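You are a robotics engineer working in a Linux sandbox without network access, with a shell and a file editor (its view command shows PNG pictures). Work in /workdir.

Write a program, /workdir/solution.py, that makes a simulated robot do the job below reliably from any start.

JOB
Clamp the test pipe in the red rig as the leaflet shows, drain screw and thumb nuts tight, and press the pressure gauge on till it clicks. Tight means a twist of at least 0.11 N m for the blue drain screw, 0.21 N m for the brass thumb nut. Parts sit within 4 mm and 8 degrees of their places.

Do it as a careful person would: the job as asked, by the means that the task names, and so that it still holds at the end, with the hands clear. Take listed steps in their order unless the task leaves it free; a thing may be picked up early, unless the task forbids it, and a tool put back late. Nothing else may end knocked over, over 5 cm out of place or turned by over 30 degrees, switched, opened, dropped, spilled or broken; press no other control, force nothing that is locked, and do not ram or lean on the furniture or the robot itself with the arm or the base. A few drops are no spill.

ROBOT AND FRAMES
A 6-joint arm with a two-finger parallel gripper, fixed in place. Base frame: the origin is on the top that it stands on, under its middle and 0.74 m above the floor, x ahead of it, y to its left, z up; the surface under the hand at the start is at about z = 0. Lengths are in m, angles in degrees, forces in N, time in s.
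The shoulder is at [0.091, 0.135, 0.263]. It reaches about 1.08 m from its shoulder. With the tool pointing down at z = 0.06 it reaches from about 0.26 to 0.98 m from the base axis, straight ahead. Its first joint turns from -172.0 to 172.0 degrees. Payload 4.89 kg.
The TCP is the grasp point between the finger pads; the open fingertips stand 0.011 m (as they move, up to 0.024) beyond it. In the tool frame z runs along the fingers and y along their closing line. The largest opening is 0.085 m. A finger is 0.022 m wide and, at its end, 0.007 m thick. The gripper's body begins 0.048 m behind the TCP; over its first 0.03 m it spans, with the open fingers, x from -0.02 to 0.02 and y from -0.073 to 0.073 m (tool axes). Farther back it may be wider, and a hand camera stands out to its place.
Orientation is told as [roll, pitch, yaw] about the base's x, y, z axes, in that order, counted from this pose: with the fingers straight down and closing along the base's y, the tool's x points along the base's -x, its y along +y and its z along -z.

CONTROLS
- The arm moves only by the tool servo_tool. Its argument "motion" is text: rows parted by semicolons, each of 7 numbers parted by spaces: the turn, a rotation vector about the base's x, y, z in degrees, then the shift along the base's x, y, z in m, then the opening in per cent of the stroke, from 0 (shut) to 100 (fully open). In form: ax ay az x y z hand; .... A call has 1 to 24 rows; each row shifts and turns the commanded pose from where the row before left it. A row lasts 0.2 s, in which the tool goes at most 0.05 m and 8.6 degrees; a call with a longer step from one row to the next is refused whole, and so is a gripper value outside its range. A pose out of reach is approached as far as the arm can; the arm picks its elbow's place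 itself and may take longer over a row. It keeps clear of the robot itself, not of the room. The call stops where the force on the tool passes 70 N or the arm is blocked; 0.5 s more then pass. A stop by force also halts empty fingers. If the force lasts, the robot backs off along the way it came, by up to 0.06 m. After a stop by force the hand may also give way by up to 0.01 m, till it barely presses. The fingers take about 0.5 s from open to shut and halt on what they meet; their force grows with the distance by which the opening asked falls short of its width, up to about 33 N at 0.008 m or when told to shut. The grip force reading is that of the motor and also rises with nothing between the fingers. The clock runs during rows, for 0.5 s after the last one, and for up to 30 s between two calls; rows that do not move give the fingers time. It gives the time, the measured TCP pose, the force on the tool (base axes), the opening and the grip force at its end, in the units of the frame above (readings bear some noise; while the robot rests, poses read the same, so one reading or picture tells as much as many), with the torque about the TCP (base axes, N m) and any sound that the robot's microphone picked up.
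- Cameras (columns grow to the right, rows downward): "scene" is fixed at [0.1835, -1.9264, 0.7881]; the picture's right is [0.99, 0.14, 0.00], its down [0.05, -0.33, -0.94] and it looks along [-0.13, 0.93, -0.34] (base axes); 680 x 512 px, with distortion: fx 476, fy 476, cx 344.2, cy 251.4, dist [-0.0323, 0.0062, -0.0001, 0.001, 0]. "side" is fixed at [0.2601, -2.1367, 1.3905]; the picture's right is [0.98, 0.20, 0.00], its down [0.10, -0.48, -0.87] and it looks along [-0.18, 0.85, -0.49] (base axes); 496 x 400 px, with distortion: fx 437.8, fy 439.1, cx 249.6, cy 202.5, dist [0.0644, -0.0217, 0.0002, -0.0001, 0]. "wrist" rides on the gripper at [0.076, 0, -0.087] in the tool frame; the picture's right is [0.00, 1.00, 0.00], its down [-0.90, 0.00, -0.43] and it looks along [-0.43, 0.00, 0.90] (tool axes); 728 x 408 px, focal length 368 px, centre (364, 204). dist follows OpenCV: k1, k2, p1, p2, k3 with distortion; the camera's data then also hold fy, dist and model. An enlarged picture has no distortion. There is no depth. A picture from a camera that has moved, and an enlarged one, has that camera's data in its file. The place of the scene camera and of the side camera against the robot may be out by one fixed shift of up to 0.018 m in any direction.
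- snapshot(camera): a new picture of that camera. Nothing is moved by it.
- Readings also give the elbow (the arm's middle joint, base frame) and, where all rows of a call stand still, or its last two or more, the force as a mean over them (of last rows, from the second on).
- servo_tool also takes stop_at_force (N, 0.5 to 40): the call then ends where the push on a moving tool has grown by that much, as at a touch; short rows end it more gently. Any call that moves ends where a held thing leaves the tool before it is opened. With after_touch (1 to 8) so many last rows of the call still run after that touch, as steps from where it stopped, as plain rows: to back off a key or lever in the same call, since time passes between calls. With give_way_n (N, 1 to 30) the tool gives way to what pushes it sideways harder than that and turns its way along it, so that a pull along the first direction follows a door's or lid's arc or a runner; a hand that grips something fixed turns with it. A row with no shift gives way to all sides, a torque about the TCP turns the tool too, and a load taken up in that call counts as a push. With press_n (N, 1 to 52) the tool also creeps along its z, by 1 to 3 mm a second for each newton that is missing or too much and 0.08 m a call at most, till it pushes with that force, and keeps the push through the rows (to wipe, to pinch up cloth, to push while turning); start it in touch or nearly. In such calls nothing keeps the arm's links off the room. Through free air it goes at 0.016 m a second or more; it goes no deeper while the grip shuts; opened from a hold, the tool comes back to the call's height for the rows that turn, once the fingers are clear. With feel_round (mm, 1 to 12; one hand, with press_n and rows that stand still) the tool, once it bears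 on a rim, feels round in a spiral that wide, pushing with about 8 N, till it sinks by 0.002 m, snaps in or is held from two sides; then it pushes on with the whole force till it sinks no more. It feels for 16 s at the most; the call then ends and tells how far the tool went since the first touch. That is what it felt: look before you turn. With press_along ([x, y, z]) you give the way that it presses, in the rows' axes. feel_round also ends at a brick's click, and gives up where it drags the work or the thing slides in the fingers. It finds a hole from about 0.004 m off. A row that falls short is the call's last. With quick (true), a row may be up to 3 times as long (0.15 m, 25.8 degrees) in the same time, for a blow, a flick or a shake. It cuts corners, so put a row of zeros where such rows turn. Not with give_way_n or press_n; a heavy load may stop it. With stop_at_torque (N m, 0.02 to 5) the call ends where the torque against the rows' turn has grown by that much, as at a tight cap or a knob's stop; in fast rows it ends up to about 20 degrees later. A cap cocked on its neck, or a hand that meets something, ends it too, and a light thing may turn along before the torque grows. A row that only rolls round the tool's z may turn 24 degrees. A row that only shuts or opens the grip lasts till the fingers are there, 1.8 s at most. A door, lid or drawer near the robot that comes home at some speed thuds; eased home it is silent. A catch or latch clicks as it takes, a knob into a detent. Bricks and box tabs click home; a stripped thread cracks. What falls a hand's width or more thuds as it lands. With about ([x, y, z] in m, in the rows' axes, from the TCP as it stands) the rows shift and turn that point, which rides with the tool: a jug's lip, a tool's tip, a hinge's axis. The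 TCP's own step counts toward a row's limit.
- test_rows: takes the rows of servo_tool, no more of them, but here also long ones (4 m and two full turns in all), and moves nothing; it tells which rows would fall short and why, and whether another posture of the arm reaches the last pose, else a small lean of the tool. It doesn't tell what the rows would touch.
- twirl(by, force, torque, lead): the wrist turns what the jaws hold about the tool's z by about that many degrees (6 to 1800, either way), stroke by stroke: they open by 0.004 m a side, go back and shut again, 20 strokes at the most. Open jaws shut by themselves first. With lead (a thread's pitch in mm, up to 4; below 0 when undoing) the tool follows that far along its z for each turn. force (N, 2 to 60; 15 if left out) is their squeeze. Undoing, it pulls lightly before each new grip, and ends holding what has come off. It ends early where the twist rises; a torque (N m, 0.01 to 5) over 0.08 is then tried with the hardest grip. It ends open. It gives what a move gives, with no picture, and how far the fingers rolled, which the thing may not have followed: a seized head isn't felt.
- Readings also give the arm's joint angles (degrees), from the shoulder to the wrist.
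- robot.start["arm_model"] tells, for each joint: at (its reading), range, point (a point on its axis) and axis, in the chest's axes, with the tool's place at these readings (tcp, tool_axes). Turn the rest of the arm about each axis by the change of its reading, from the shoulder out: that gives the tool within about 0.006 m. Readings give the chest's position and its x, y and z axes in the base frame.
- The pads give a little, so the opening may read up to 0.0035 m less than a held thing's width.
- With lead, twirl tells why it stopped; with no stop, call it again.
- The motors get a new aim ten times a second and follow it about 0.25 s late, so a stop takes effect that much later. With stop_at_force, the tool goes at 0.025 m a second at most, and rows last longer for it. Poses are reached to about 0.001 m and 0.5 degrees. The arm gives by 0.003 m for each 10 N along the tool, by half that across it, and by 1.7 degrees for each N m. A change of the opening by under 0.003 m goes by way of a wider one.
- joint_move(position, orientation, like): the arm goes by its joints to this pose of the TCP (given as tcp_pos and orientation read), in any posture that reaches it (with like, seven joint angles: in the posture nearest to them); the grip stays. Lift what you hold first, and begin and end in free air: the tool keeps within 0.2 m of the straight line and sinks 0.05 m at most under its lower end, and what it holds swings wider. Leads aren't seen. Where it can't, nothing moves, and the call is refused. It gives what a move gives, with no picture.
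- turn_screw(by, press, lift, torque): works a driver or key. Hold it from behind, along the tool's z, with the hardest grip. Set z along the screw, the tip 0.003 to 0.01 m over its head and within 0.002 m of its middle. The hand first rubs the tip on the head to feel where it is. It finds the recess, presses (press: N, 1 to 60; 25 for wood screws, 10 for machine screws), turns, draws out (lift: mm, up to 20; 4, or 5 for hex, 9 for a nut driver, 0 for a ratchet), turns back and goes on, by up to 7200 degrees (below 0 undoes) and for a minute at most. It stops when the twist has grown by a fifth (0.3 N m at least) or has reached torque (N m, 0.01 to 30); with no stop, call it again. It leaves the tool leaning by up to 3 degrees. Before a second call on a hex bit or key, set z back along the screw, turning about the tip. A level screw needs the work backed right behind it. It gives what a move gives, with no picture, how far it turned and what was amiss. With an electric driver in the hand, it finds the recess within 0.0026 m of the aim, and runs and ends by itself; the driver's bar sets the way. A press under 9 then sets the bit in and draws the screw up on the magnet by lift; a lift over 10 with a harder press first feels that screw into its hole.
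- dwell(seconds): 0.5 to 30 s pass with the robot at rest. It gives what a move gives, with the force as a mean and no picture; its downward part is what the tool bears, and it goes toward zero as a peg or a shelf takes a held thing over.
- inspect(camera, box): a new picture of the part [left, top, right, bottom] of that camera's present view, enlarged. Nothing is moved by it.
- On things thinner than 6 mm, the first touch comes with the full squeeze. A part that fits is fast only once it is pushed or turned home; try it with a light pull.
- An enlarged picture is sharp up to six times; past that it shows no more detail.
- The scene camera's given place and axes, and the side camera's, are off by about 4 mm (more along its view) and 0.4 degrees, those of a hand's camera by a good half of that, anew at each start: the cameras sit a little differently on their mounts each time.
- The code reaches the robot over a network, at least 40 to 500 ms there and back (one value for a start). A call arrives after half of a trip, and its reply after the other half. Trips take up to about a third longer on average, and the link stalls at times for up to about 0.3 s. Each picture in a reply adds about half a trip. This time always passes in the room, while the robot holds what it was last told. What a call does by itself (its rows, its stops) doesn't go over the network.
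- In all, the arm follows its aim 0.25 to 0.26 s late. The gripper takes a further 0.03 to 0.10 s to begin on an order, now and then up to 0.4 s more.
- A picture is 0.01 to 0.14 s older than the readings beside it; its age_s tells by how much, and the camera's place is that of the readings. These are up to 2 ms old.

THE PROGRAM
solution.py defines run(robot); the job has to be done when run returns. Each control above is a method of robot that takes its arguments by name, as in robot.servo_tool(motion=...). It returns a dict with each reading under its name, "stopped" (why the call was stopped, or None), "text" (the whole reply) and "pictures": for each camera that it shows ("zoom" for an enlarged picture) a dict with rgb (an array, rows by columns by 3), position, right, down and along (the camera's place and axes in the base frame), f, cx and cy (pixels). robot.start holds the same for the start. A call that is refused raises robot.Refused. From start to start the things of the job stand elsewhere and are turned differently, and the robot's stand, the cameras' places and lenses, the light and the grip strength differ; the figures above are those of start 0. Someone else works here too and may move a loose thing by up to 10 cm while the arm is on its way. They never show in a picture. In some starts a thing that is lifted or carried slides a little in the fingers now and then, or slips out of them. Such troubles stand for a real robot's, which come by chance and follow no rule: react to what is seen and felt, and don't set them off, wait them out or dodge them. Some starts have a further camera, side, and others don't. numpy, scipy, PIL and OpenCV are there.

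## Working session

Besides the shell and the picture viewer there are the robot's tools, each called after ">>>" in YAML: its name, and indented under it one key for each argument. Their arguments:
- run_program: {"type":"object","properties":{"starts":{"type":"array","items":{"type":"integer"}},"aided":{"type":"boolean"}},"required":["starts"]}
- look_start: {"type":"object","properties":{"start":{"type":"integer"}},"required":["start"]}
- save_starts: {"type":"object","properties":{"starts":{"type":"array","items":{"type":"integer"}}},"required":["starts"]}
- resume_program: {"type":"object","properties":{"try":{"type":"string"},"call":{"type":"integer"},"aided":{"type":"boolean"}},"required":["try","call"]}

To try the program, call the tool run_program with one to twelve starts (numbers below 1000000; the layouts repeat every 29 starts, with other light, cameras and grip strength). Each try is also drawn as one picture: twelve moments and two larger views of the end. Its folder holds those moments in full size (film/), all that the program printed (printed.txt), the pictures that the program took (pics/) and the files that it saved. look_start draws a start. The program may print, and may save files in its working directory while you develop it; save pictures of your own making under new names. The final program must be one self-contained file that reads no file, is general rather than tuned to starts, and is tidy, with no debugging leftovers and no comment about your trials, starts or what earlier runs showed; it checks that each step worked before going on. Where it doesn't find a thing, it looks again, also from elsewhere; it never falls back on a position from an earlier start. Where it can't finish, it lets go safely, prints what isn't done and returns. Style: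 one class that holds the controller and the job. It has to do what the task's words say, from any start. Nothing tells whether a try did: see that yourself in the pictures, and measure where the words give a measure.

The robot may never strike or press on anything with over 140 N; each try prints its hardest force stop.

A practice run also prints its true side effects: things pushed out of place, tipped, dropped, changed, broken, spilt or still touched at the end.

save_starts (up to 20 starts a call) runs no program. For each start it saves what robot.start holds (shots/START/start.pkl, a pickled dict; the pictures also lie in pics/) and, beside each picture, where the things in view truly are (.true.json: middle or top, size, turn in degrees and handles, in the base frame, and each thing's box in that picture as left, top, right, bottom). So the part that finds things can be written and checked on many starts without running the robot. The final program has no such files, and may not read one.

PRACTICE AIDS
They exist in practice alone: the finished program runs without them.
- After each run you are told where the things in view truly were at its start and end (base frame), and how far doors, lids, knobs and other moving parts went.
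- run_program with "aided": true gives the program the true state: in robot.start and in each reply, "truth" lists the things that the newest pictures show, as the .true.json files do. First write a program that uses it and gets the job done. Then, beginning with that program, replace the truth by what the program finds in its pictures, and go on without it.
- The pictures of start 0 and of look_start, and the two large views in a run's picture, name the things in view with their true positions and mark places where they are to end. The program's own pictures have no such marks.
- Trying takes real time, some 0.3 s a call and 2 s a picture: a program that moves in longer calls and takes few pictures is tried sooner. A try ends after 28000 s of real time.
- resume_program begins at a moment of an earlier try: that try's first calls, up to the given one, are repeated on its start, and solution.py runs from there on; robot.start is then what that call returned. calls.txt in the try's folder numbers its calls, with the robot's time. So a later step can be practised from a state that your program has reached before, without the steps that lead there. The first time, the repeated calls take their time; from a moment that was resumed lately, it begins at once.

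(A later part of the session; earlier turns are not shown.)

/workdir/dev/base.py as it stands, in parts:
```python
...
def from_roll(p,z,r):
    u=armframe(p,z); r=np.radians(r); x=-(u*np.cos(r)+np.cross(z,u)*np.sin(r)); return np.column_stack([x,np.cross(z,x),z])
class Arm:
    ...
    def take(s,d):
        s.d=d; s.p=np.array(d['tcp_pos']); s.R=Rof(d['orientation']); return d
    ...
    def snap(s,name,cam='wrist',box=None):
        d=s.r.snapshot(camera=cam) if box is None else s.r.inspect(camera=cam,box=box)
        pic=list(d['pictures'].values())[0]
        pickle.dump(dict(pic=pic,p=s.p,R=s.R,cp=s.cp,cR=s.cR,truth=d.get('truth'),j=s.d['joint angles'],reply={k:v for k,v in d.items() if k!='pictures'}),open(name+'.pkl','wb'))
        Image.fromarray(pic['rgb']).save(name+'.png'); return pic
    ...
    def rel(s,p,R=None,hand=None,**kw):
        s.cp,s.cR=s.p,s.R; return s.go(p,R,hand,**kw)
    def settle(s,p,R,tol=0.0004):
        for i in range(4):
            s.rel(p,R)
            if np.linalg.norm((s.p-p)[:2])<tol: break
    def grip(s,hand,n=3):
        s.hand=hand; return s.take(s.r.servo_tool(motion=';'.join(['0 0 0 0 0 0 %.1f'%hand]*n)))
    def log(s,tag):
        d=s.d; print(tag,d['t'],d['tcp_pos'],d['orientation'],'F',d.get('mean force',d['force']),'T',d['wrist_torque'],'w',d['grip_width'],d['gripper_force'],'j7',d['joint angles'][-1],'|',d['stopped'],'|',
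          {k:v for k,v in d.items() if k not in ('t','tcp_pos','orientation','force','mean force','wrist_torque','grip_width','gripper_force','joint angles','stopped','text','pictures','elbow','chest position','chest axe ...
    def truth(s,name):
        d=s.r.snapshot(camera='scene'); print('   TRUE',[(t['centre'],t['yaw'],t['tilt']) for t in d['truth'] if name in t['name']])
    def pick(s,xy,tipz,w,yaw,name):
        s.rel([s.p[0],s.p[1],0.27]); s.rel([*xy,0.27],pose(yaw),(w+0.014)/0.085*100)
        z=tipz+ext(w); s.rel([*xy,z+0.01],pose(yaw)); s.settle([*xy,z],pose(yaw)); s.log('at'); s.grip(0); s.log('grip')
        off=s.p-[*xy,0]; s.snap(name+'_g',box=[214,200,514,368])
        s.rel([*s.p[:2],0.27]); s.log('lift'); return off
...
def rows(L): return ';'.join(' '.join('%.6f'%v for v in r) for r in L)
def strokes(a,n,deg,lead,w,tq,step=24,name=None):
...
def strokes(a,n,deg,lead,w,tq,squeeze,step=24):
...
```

View /workdir/view/a.jpg

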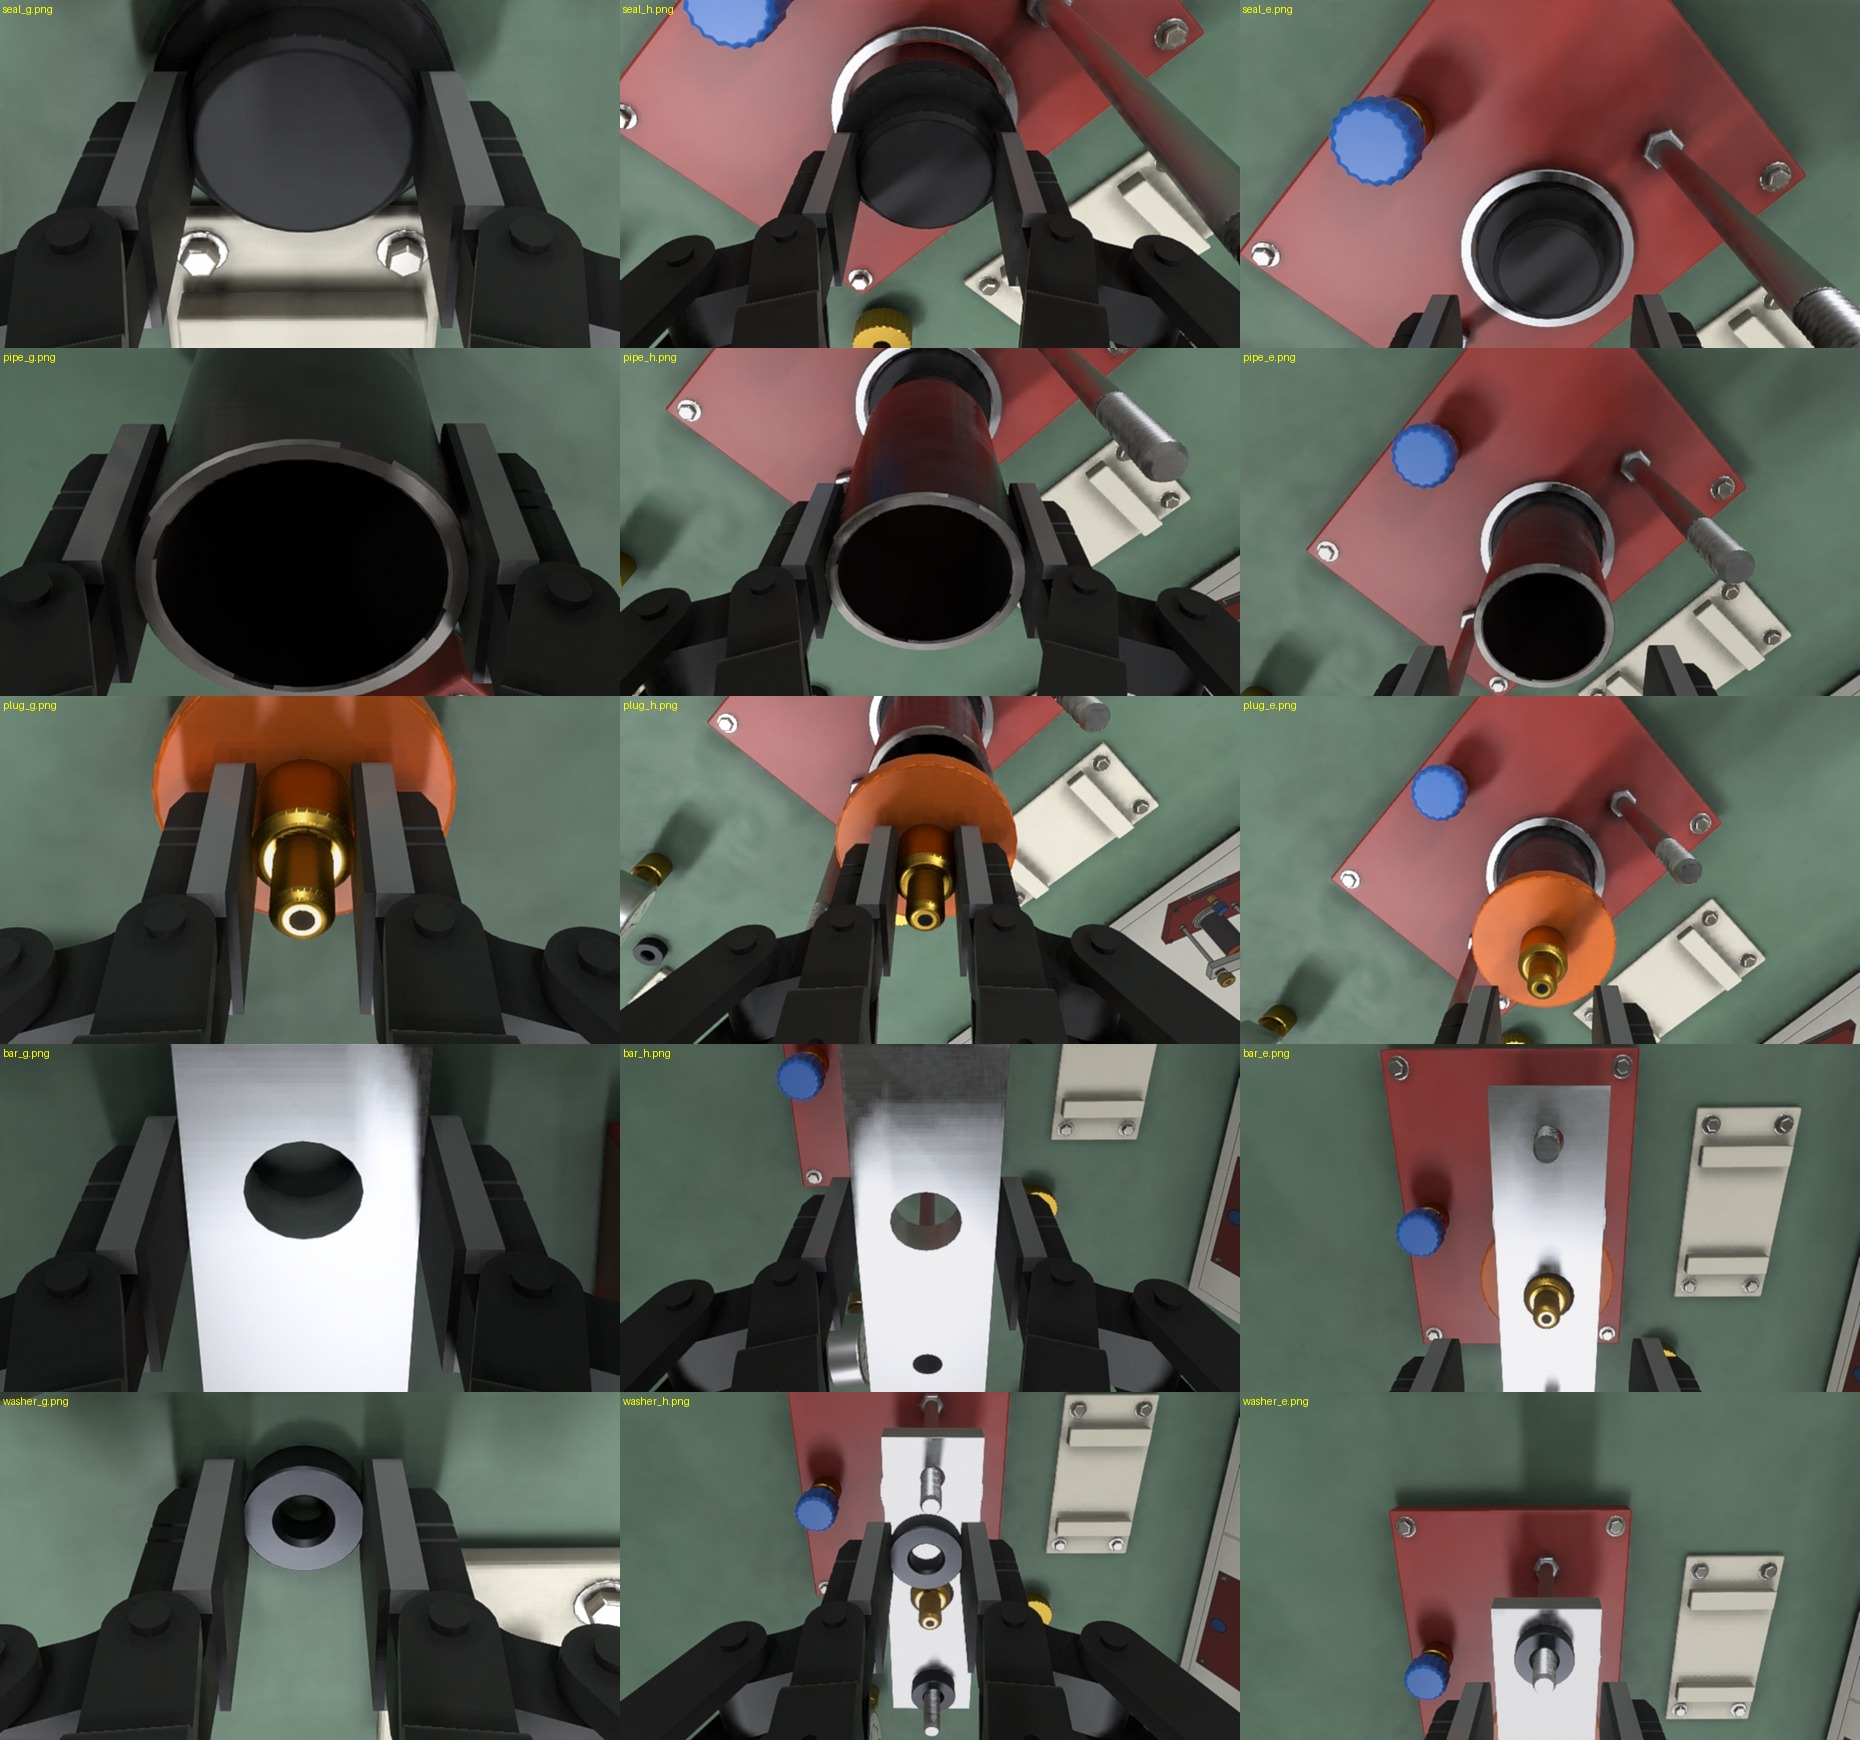

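```bash
cd /workdir; ls runs; cat dev/base.py | tail -45
```

```text
003_start3
004_start3
005_start3
006_start3
007_start3
008_start3
009_start3
010_start3
011_start3
012_start3
013_start3
    def settle(s,p,R,tol=0.0004):
        for i in range(4):
            s.rel(p,R)
            if np.linalg.norm((s.p-p)[:2])<tol: break
    def grip(s,hand,n=3):
        s.hand=hand; return s.take(s.r.servo_tool(motion=';'.join(['0 0 0 0 0 0 %.1f'%hand]*n)))
    def log(s,tag):
        d=s.d; print(tag,d['t'],d['tcp_pos'],d['orientation'],'F',d.get('mean force',d['force']),'T',d['wrist_torque'],'w',d['grip_width'],d['gripper_force'],'j7',d['joint angles'][-1],'|',d['stopped'],'|',
          {k:v for k,v in d.items() if k not in ('t','tcp_pos','orientation','force','mean force','wrist_torque','grip_width','gripper_force','joint angles','stopped','text','pictures','elbow','chest position','chest axes','truth') and 'allow' not in k})
    def truth(s,name):
        d=s.r.snapshot(camera='scene'); print('   TRUE',[(t['centre'],t['yaw'],t['tilt']) for t in d['truth'] if name in t['name']])
    def pick(s,xy,tipz,w,yaw,name):
        s.rel([s.p[0],s.p[1],0.27]); s.rel([*xy,0.27],pose(yaw),(w+0.014)/0.085*100)
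        z=tipz+ext(w); s.rel([*xy,z+0.01],pose(yaw)); s.settle([*xy,z],pose(yaw)); s.log('at'); s.grip(0); s.log('grip')
        off=s.p-[*xy,0]; s.snap(name+'_g',box=[214,200,514,368])
        s.rel([*s.p[:2],0.27]); s.log('lift'); return off
def ext(w): return np.sqrt(0.05715**2-(w/2-0.0052)**2)-0.0326
O=np.array([0.5195,-0.3107,0])
def rows(L): return ';'.join(' '.join('%.6f'%v for v in r) for r in L)
def strokes(a,n,deg,lead,w,tq,step=24,name=None):
    op=(w+0.009)/0.085*100
    for i in range(n):
        k=int(np.ceil(deg/24))
        a.take(a.r.servo_tool(motion=rows([[0,0,0,0,0,0,op]]+[[0,0,deg/k,0,0,0,op]]*k+[[0,0,0,0,0,0,op],[0,0,0,0,0,0,0]]))); 
        k=int(np.ceil(deg/step))
        a.take(a.r.servo_tool(motion=rows([[0,0,-deg/k,0,0,-lead*deg/k/360,0]]*k),stop_at_torque=tq)); a.log('stroke'); a.hand=0
        if a.d['stopped']: 
            a.take(a.r.dwell(seconds=0.5)); a.log('dwell'); break
def torque(a,n=4):
    T=[a.take(a.r.dwell(seconds=0.5))['wrist_torque'] for _ in range(n)]; return np.round(np.mean(T,0),3)
def strokes(a,n,deg,lead,w,tq,squeeze,step=24):
    op=(w+0.009)/0.085*100; sh=(w-squeeze)/0.085*100
    for i in range(n):
        k=int(np.ceil(deg/24))
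        a.take(a.r.servo_tool(motion=rows([[0,0,0,0,0,0,op]]+[[0,0,deg/k,0,0,0,op]]*k+[[0,0,0,0,0,0,op],[0,0,0,0,0,0,sh]]))); 
        k=int(np.ceil(deg/step))
        a.take(a.r.servo_tool(motion=rows([[0,0,-deg/k,0,0,-lead*deg/k/360,sh]]*k),stop_at_torque=tq)); a.log('stroke'); a.hand=sh
        if a.d['stopped']: 
            print('T',torque(a)); break
def put(a,name,xy,zb,off,yaw,entry,w,F=8):
    R=pose(yaw); P=np.array([*xy,0])
    a.rel([a.p[0],a.p[1],0.29]); a.rel(P+[0,0,0.29],R); a.rel(P+[0,0,entry+off[2]+0.02],R); a.snap(name+'_h',box=[114,128,614,408])
    a.settle(P+[0,0,entry+off[2]+0.003],R); a.log('above')
    a.rel(P+[0,0,zb+off[2]-0.004],R,step=0.003,stop_at_force=F); a.log('touch'); print('   bottom',a.p[2]-off[2],'want',zb); a.truth(name)
    a.grip((w+0.01)/0.085*100); a.rel(a.p+[0,0,0.04]); a.snap(name+'_e',box=[114,0,614,280]); a.rel([a.p[0],a.p[1],0.29]); a.truth(name)
```

```bash
cd /workdir; python3 - <<'E'
s=open('dev/base.py').read()
s=s.replace("'|',d['stopped'],'|',","'|',(d['stopped'] or '')[:40],'|',").replace("and 'allow' not in k}","and 'allow' not in k and 'stopped' not in k}")
open('dev/base.py','w').write(s)
E
cat dev/base.py > solution.py; cat >> solution.py <<'E'
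def run(robot):
    a=Arm(robot); a.hand=45
    for xy,sx in (([0.629,-0.232],0.058),([0.855,-0.214],-0.058)):
        off=a.pick(xy,0.005,0.03,0,'nut')
        P=O+[sx+0.0003,0.0003,0]; R=from_roll(P,np.array([0,0,-1.]),-165)
        a.rel(P+[0,0,0.27],R); a.rel(P+[0,0,0.15+off[2]+0.02],R); a.snap('nut_h',box=[114,128,614,408])
        a.settle(P+[0,0,0.15+off[2]+0.003],R); a.log('above')
        a.rel(P+[0,0,0.15+off[2]-0.008],R,step=0.002,stop_at_force=4); a.log('touch'); print('bottom',a.p[2]-off[2]); a.truth('nut')
        for i in range(3):
            a.take(robot.servo_tool(motion=rows([[0,0,-22,0,0,0,0]]*5),press_n=4)); a.log('turn')
        print('bottom',a.p[2]-off[2]); a.truth('nut')
        strokes(a,18,330,0.00125,0.03,0.12,0.003); a.truth('nut')
        a.grip(50)
E
```

```text
(no output)
```

>>> resume_program:
  try: "runs/013_start3"
  call: 266
  aided: true

```text
start 3: the program ran to its end; ended at 604 s after 73 calls; force stops 1, the hardest at 70 N; side effects: none; picture: runs/014_start3/film.png
truly, at the start (base frame, m): black seal middle [0.432, -0.194, 0.01], turned -109.0 degrees; test pipe middle [0.337, -0.229, 0.04], turned -156.0 degrees; orange plug middle [0.297, -0.398, 0.026], turned -106.0 degrees; clamp bar middle [0.431, -0.451, 0.006], turned 174.0 degrees; black washer middle [0.741, -0.209, 0.004], turned -132.0 degrees; black washer middle [0.799, -0.33, 0.004], turned -102.0 degrees; blue drain screw middle [0.215, -0.269, 0.017], turned 125.0 degrees; brass thumb nut middle [0.629, -0.232, 0.008], turned -2.0 degrees; brass thumb nut middle [0.855, -0.214, 0.008], turned 29.0 degrees; pressure gauge middle [0.728, -0.367, 0.039], turned -171.0 degrees; leaflet middle [0.501, -0.014, 0.133], turned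 3.0 degrees
truly, at the end (base frame, m): black seal middle [0.52, -0.311, 0.026], turned -60.0 degrees; test pipe middle [0.519, -0.311, 0.064], turned -61.0 degrees; orange plug middle [0.519, -0.312, 0.118], turned -63.0 degrees; clamp bar middle [0.477, -0.456, 0.006], turned 147.0 degrees; black washer middle [0.741, -0.209, 0.004], turned -132.0 degrees; black washer middle [0.462, -0.31, 0.027], turned -106.0 degrees; blue drain screw middle [0.52, -0.38, 0.036], turned 111.0 degrees; brass thumb nut middle [0.578, -0.31, 0.14], turned 95.0 degrees; brass thumb nut middle [0.462, -0.31, 0.14], turned 5.0 degrees; pressure gauge middle [0.728, -0.367, 0.039], turned -171.0 degrees; leaflet middle [0.501, -0.014, 0.133], turned 3.0 degrees
 [0.0, -0.1, 0.3] F [-0.4, -0.5, -0.9] T [0.0, -0.01, 0.0] w 0.0301 42.5 j7 -24.7 |  | {'stops so far': '1, the hardest at 70 N'}
above 527.2 [0.4618, -0.3105, 0.1823] [0.1, 0.3, 111.9] F [-1.0, 0.6, -1.1] T [-0.03, 0.0, 0.02] w 0.0301 42.7 j7 -164.8 |  | {'stops so far': '1, the hardest at 70 N'}
touch 528.8 [0.462, -0.3103, 0.1777] [0.2, 0.2, 112.0] F [-0.9, 1.7, -0.1] T [0.02, 0.02, 0.0] w 0.0301 42.8 j7 -164.8 | stopped in row 4: the force on the tool  | {'stops so far': '1, the hardest at 70 N'}
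bottom 0.1487
   TRUE [([0.578, -0.31, 0.14], 95.0, 0), ([0.462, -0.311, 0.157], 141.0, 0)]
turn 531.4 [0.4622, -0.3109, 0.1707] [0.0, 0.2, 2.1] F [0.1, 0.2, -1.6] T [-0.02, -0.02, -0.02] w 0.0301 43.0 j7 -55.0 |  | {'stops so far': '1, the hardest at 70 N'}
turn 533.5 [0.4618, -0.3104, 0.1682] [0.0, 0.2, -108.1] F [-1.3, 1.3, 3.7] T [0.02, 0.01, 0.04] w 0.0301 42.5 j7 55.1 |  | {'stops so far': '1, the hardest at 70 N'}
turn 535.4 [0.4617, -0.3099, 0.1678] [0.0, 0.1, 142.0] F [0.3, 0.4, 2.8] T [0.04, 0.03, 0.03] w 0.0301 42.5 j7 165.0 |  | {'stops so far': '1, the hardest at 70 N'}
bottom 0.1388
   TRUE [([0.578, -0.31, 0.14], 95.0, 0), ([0.462, -0.31, 0.147], 171.0, 0)]
stroke 544.6 [0.4623, -0.3104, 0.1652] [0.1, -0.1, 141.8] F [-0.1, 0.3, 0.1] T [0.0, 0.05, -0.03] w 0.0301 11.2 j7 165.3 |  | {'stops so far': '1, the hardest at 70 N'}
stroke 553.2 [0.4617, -0.31, 0.1636] [0.1, -0.1, 141.8] F [0.7, 0.3, 0.4] T [-0.03, 0.04, 0.04] w 0.0301 9.3 j7 165.3 |  | {'stops so far': '1, the hardest at 70 N'}
stroke 561.9 [0.4623, -0.3102, 0.1619] [0.0, -0.1, 142.0] F [-0.2, 0.1, 0.1] T [-0.07, 0.04, -0.02] w 0.0301 12.3 j7 165.1 |  | {'stops so far': '1, the hardest at 70 N'}
stroke 570.5 [0.4621, -0.31, 0.1611] [0.1, -0.1, 141.9] F [0.4, 1.1, 0.4] T [0.0, 0.03, -0.03] w 0.0301 8.7 j7 165.2 |  | {'stops so far': '1, the hardest at 70 N'}
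stroke 579.1 [0.4618, -0.3103, 0.1592] [0.0, 0.0, 141.5] F [2.2, 2.8, -0.4] T [0.1, -0.05, 0.03] w 0.0301 8.0 j7 165.5 |  | {'stops so far': '1, the hardest at 70 N'}
stroke 587.8 [0.4624, -0.3105, 0.1578] [0.0, -0.2, 142.1] F [0.7, 0.3, 0.7] T [0.01, 0.0, 0.12] w 0.0297 8.3 j7 165.0 |  | {'stops so far': '1, the hardest at 70 N'}
stroke 596.1 [0.4623, -0.3105, 0.1568] [0.2, 0.0, -49.7] F [-0.2, -0.6, 0.4] T [-0.02, -0.01, -0.02] w 0.0297 8.0 j7 -3.3 | stopped in row 8: the torque grew by the | {'stops so far': '1, the hardest at 70 N'}
T [ 0.002 -0.038 -0.03 ]
   TRUE [([0.578, -0.31, 0.14], 95.0, 0), ([0.462, -0.31, 0.14], 5.0, 0)]
```

```bash
cd /workdir; d=$(ls -d runs/*|tail -1); echo $d; cut -c1-170 $d/printed.txt | head -45; tail -1 $d/calls.txt
```

```text
runs/014_start3
at 425.1 [0.6293, -0.232, 0.0286] [0.1, 0.0, -0.5] F [-0.8, -0.7, -0.3] T [0.01, 0.04, 0.01] w 0.0444 0.1 j7 -34.3 |  | {'stops so far': '1, the hardest at 70 N'}
grip 426.7 [0.6294, -0.232, 0.0288] [0.1, -0.1, -0.5] F [0.21, -0.09, 0.35] T [-0.02, -0.01, 0.02] w 0.03 43.1 j7 -34.3 |  | {'stops so far': '1, the hardest at 70 N'}
lift 429.6 [0.6284, -0.2332, 0.2657] [0.2, 0.0, -0.5] F [0.0, -0.6, -0.5] T [0.0, -0.04, -0.01] w 0.0294 42.9 j7 -34.5 |  | {'stops so far': '1, the hardest at 70 N'}
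above 436.8 [0.5778, -0.31, 0.1816] [-0.1, -0.1, 121.3] F [0.0, 0.3, -0.6] T [-0.03, -0.01, -0.02] w 0.0294 42.3 j7 -165.1 |  | {'stops so far': '1, the hardest at 70 N'}
touch 438.9 [0.5773, -0.3103, 0.1714] [-0.2, 0.0, 121.3] F [0.5, 0.4, -0.7] T [0.02, -0.05, 0.0] w 0.0294 42.8 j7 -165.2 |  | {'stops so far': '1, the hardest at 70 N'}
bottom 0.1426
   TRUE [([0.577, -0.31, 0.151], 115.0, 1), ([0.855, -0.214, 0.008], 29.0, 0)]
turn 441.2 [0.5776, -0.31, 0.1677] [-0.1, -0.2, 11.0] F [1.3, 3.5, 2.9] T [-0.05, 0.02, 0.04] w 0.0294 43.1 j7 -54.8 |  | {'stops so far': '1, the hardest at 70 N'}
turn 443.2 [0.5779, -0.3099, 0.1673] [-0.3, -0.1, -99.1] F [0.6, 2.3, 2.9] T [0.0, 0.01, 0.01] w 0.0294 42.4 j7 55.5 |  | {'stops so far': '1, the hardest at 70 N'}
turn 445.1 [0.5781, -0.3103, 0.1671] [-0.2, -0.1, 151.0] F [0.3, 3.5, 4.1] T [-0.02, 0.01, 0.07] w 0.0294 42.2 j7 165.2 |  | {'stops so far': '1, the hardest at 70 N'}
bottom 0.1383
   TRUE [([0.578, -0.31, 0.146], 144.0, 0), ([0.855, -0.214, 0.008], 29.0, 0)]
stroke 454.8 [0.5775, -0.3099, 0.1643] [-0.1, 0.3, 151.0] F [4.5, 2.4, 1.9] T [0.06, -0.05, 0.01] w 0.0291 8.8 j7 165.1 |  | {'stops so far': '1, the hardest at 70 N'}
stroke 463.7 [0.5779, -0.3101, 0.1634] [-0.1, -0.1, 150.8] F [3.4, -1.6, -0.9] T [-0.05, -0.04, 0.03] w 0.0292 8.1 j7 165.5 |  | {'stops so far': '1, the hardest at 70 N'
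stroke 472.3 [0.578, -0.3103, 0.1619] [0.0, -0.2, 151.3] F [0.7, 0.6, 1.0] T [0.03, -0.01, -0.01] w 0.0289 8.3 j7 165.0 |  | {'stops so far': '1, the hardest at 70 N'}
stroke 480.9 [0.578, -0.3103, 0.1604] [-0.3, -0.2, 150.9] F [2.0, 2.7, 0.8] T [0.03, -0.05, 0.03] w 0.0291 9.2 j7 165.3 |  | {'stops so far': '1, the hardest at 70 N'}
stroke 490.1 [0.5781, -0.3102, 0.1587] [0.0, 0.3, 150.9] F [4.5, 2.2, 0.9] T [0.05, -0.1, 0.03] w 0.0287 8.0 j7 165.3 |  | {'stops so far': '1, the hardest at 70 N'}
stroke 498.1 [0.5779, -0.3098, 0.1576] [0.2, 0.1, -76.5] F [0.1, -0.6, 1.7] T [0.0, -0.01, -0.05] w 0.0296 9.6 j7 32.7 | stopped in row 10: the torque grew by th | {'stop
T [-0.012 -0.005 -0.032]
   TRUE [([0.578, -0.31, 0.14], 95.0, 0), ([0.855, -0.214, 0.008], 29.0, 0)]
at 515.8 [0.855, -0.2136, 0.0288] [0.0, -0.2, 0.3] F [0.0, 0.6, 0.0] T [-0.02, -0.01, -0.02] w 0.044 0.1 j7 -24.7 |  | {'stops so far': '1, the hardest at 70 N'}
grip 517.4 [0.8549, -0.2137, 0.029] [0.0, -0.2, 0.3] F [-0.43, 0.04, 0.6] T [0.04, -0.01, 0.0] w 0.0301 43.2 j7 -24.7 |  | {'stops so far': '1, the hardest at 70 N'}
lift 520.2 [0.8539, -0.2134, 0.2668] [0.0, -0.1, 0.3] F [-0.4, -0.5, -0.9] T [0.0, -0.01, 0.0] w 0.0301 42.5 j7 -24.7 |  | {'stops so far': '1, the hardest at 70 N'}
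above 527.2 [0.4618, -0.3105, 0.1823] [0.1, 0.3, 111.9] F [-1.0, 0.6, -1.1] T [-0.03, 0.0, 0.02] w 0.0301 42.7 j7 -164.8 |  | {'stops so far': '1, the hardest at 70 N'}
touch 528.8 [0.462, -0.3103, 0.1777] [0.2, 0.2, 112.0] F [-0.9, 1.7, -0.1] T [0.02, 0.02, 0.0] w 0.0301 42.8 j7 -164.8 | stopped in row 4: the force on the tool  | {'stop
bottom 0.1487
   TRUE [([0.578, -0.31, 0.14], 95.0, 0), ([0.462, -0.311, 0.157], 141.0, 0)]
turn 531.4 [0.4622, -0.3109, 0.1707] [0.0, 0.2, 2.1] F [0.1, 0.2, -1.6] T [-0.02, -0.02, -0.02] w 0.0301 43.0 j7 -55.0 |  | {'stops so far': '1, the hardest at 70 N'}
turn 533.5 [0.4618, -0.3104, 0.1682] [0.0, 0.2, -108.1] F [-1.3, 1.3, 3.7] T [0.02, 0.01, 0.04] w 0.0301 42.5 j7 55.1 |  | {'stops so far': '1, the hardest at 70 N'}
turn 535.4 [0.4617, -0.3099, 0.1678] [0.0, 0.1, 142.0] F [0.3, 0.4, 2.8] T [0.04, 0.03, 0.03] w 0.0301 42.5 j7 165.0 |  | {'stops so far': '1, the hardest at 70 N'}
bottom 0.1388
   TRUE [([0.578, -0.31, 0.14], 95.0, 0), ([0.462, -0.31, 0.147], 171.0, 0)]
stroke 544.6 [0.4623, -0.3104, 0.1652] [0.1, -0.1, 141.8] F [-0.1, 0.3, 0.1] T [0.0, 0.05, -0.03] w 0.0301 11.2 j7 165.3 |  | {'stops so far': '1, the hardest at 70 N'}
stroke 553.2 [0.4617, -0.31, 0.1636] [0.1, -0.1, 141.8] F [0.7, 0.3, 0.4] T [-0.03, 0.04, 0.04] w 0.0301 9.3 j7 165.3 |  | {'stops so far': '1, the hardest at 70 N'}
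stroke 561.9 [0.4623, -0.3102, 0.1619] [0.0, -0.1, 142.0] F [-0.2, 0.1, 0.1] T [-0.07, 0.04, -0.02] w 0.0301 12.3 j7 165.1 |  | {'stops so far': '1, the hardest at 70 N'}
stroke 570.5 [0.4621, -0.31, 0.1611] [0.1, -0.1, 141.9] F [0.4, 1.1, 0.4] T [0.0, 0.03, -0.03] w 0.0301 8.7 j7 165.2 |  | {'stops so far': '1, the hardest at 70 N'}
stroke 579.1 [0.4618, -0.3103, 0.1592] [0.0, 0.0, 141.5] F [2.2, 2.8, -0.4] T [0.1, -0.05, 0.03] w 0.0301 8.0 j7 165.5 |  | {'stops so far': '1, the hardest at 70 N'}
stroke 587.8 [0.4624, -0.3105, 0.1578] [0.0, -0.2, 142.1] F [0.7, 0.3, 0.7] T [0.01, 0.0, 0.12] w 0.0297 8.3 j7 165.0 |  | {'stops so far': '1, the hardest at 70 N'}
stroke 596.1 [0.4623, -0.3105, 0.1568] [0.2, 0.0, -49.7] F [-0.2, -0.6, 0.4] T [-0.02, -0.01, -0.02] w 0.0297 8.0 j7 -3.3 | stopped in row 8: the torque grew by the | {'s
T [ 0.002 -0.038 -0.03 ]
   TRUE [([0.578, -0.31, 0.14], 95.0, 0), ([0.462, -0.31, 0.14], 5.0, 0)]
339 603.5 s servo_tool
```

View /workdir/runs/014_start3/film.png

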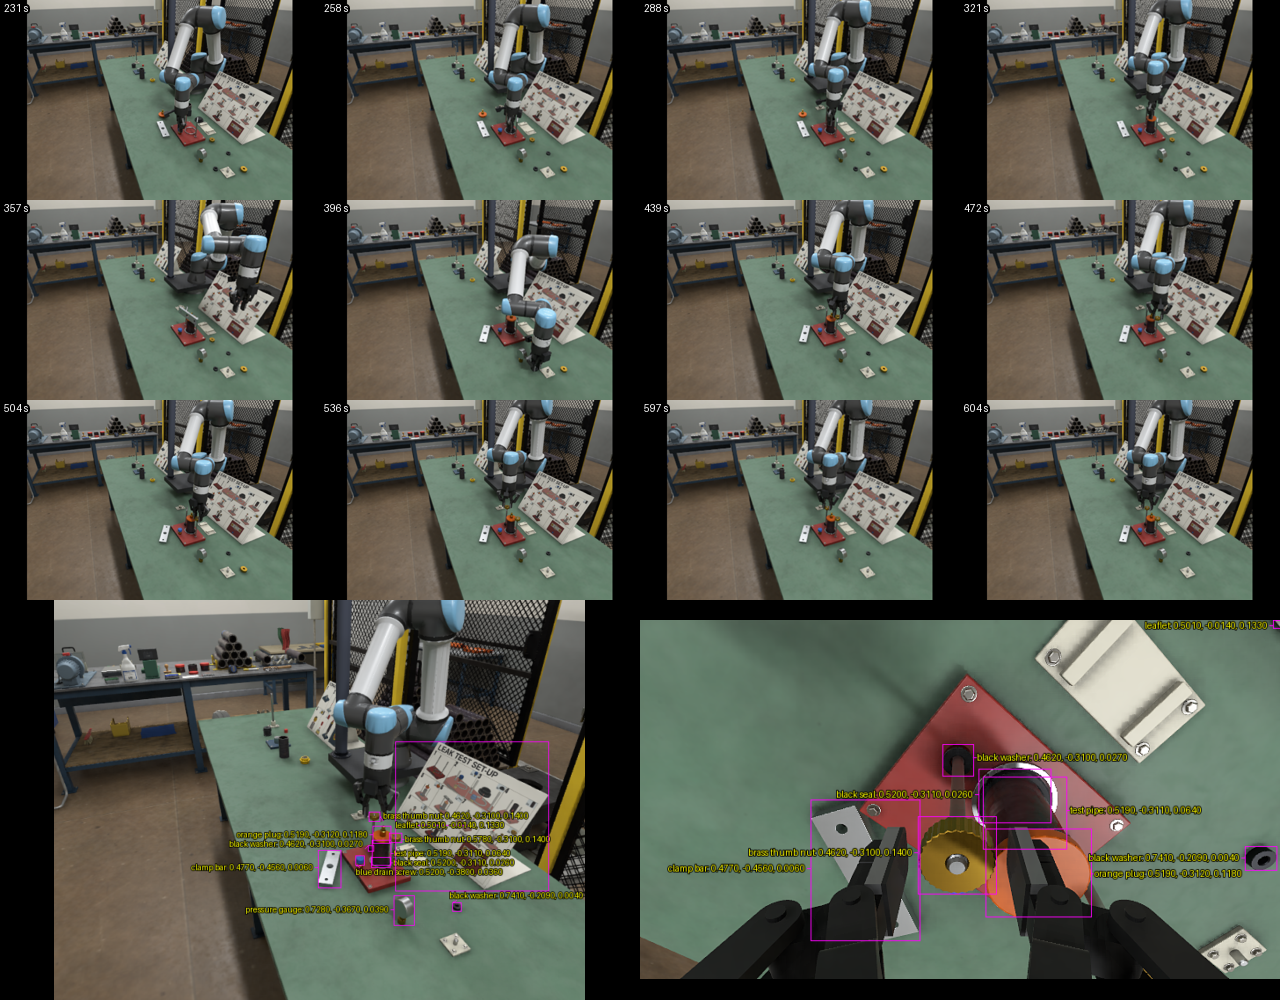

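```bash
cd /workdir; ls runs/014_start3 runs/014_start3/film; paste <(sed -n 128,266p runs/013_start3/calls.txt) <(sed -n 128,266p runs/014_start3/calls.txt) | awk 'NR%6==1'; head -3 runs/013_start3/calls.txt runs/014_start3/calls.txt
```

```text
runs/014_start3:
calls.txt
film
film.png
nut_g.pkl
nut_g.png
nut_h.pkl
nut_h.png
pics
printed.txt
solution.py

runs/014_start3/film:
00_231s.png
01_258s.png
02_288s.png
03_321s.png
04_357s.png
05_396s.png
06_439s.png
07_472s.png
08_504s.png
09_536s.png
10_597s.png
11_604s.png
128 233.6 s servo_tool	128 233.6 s servo_tool
134 243.7 s inspect	134 243.7 s inspect
140 253.0 s servo_tool	140 253.1 s servo_tool
146 260.4 s servo_tool	146 260.5 s servo_tool
152 268.9 s servo_tool	152 269.0 s servo_tool
158 276.0 s inspect	158 276.1 s inspect
164 286.0 s servo_tool	164 286.1 s servo_tool
170 293.0 s servo_tool	170 293.9 s servo_tool
176 300.8 s servo_tool	176 301.6 s servo_tool
182 309.8 s servo_tool	182 310.0 s servo_tool
188 316.3 s servo_tool	188 316.5 s servo_tool
194 324.0 s servo_tool	194 324.0 s servo_tool
200 332.1 s servo_tool	200 332.3 s servo_tool
206 342.1 s servo_tool	206 342.3 s servo_tool
212 349.3 s snapshot	212 348.2 s snapshot
218 356.1 s servo_tool	218 355.0 s servo_tool
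224 365.2 s servo_tool	224 363.9 s servo_tool
230 372.9 s inspect	230 371.6 s inspect
236 379.5 s snapshot	236 379.6 s snapshot
242 386.2 s servo_tool	242 386.3 s servo_tool
248 394.4 s servo_tool	248 394.6 s servo_tool
254 403.9 s servo_tool	254 404.1 s servo_tool
260 412.1 s servo_tool	260 412.3 s servo_tool
266 418.8 s snapshot	266 418.2 s snapshot
==> runs/013_start3/calls.txt <==
1 2.5 s servo_tool
2 4.6 s servo_tool
3 5.8 s servo_tool

==> runs/014_start3/calls.txt <==
1 2.5 s servo_tool
2 4.6 s servo_tool
3 5.8 s servo_tool
```

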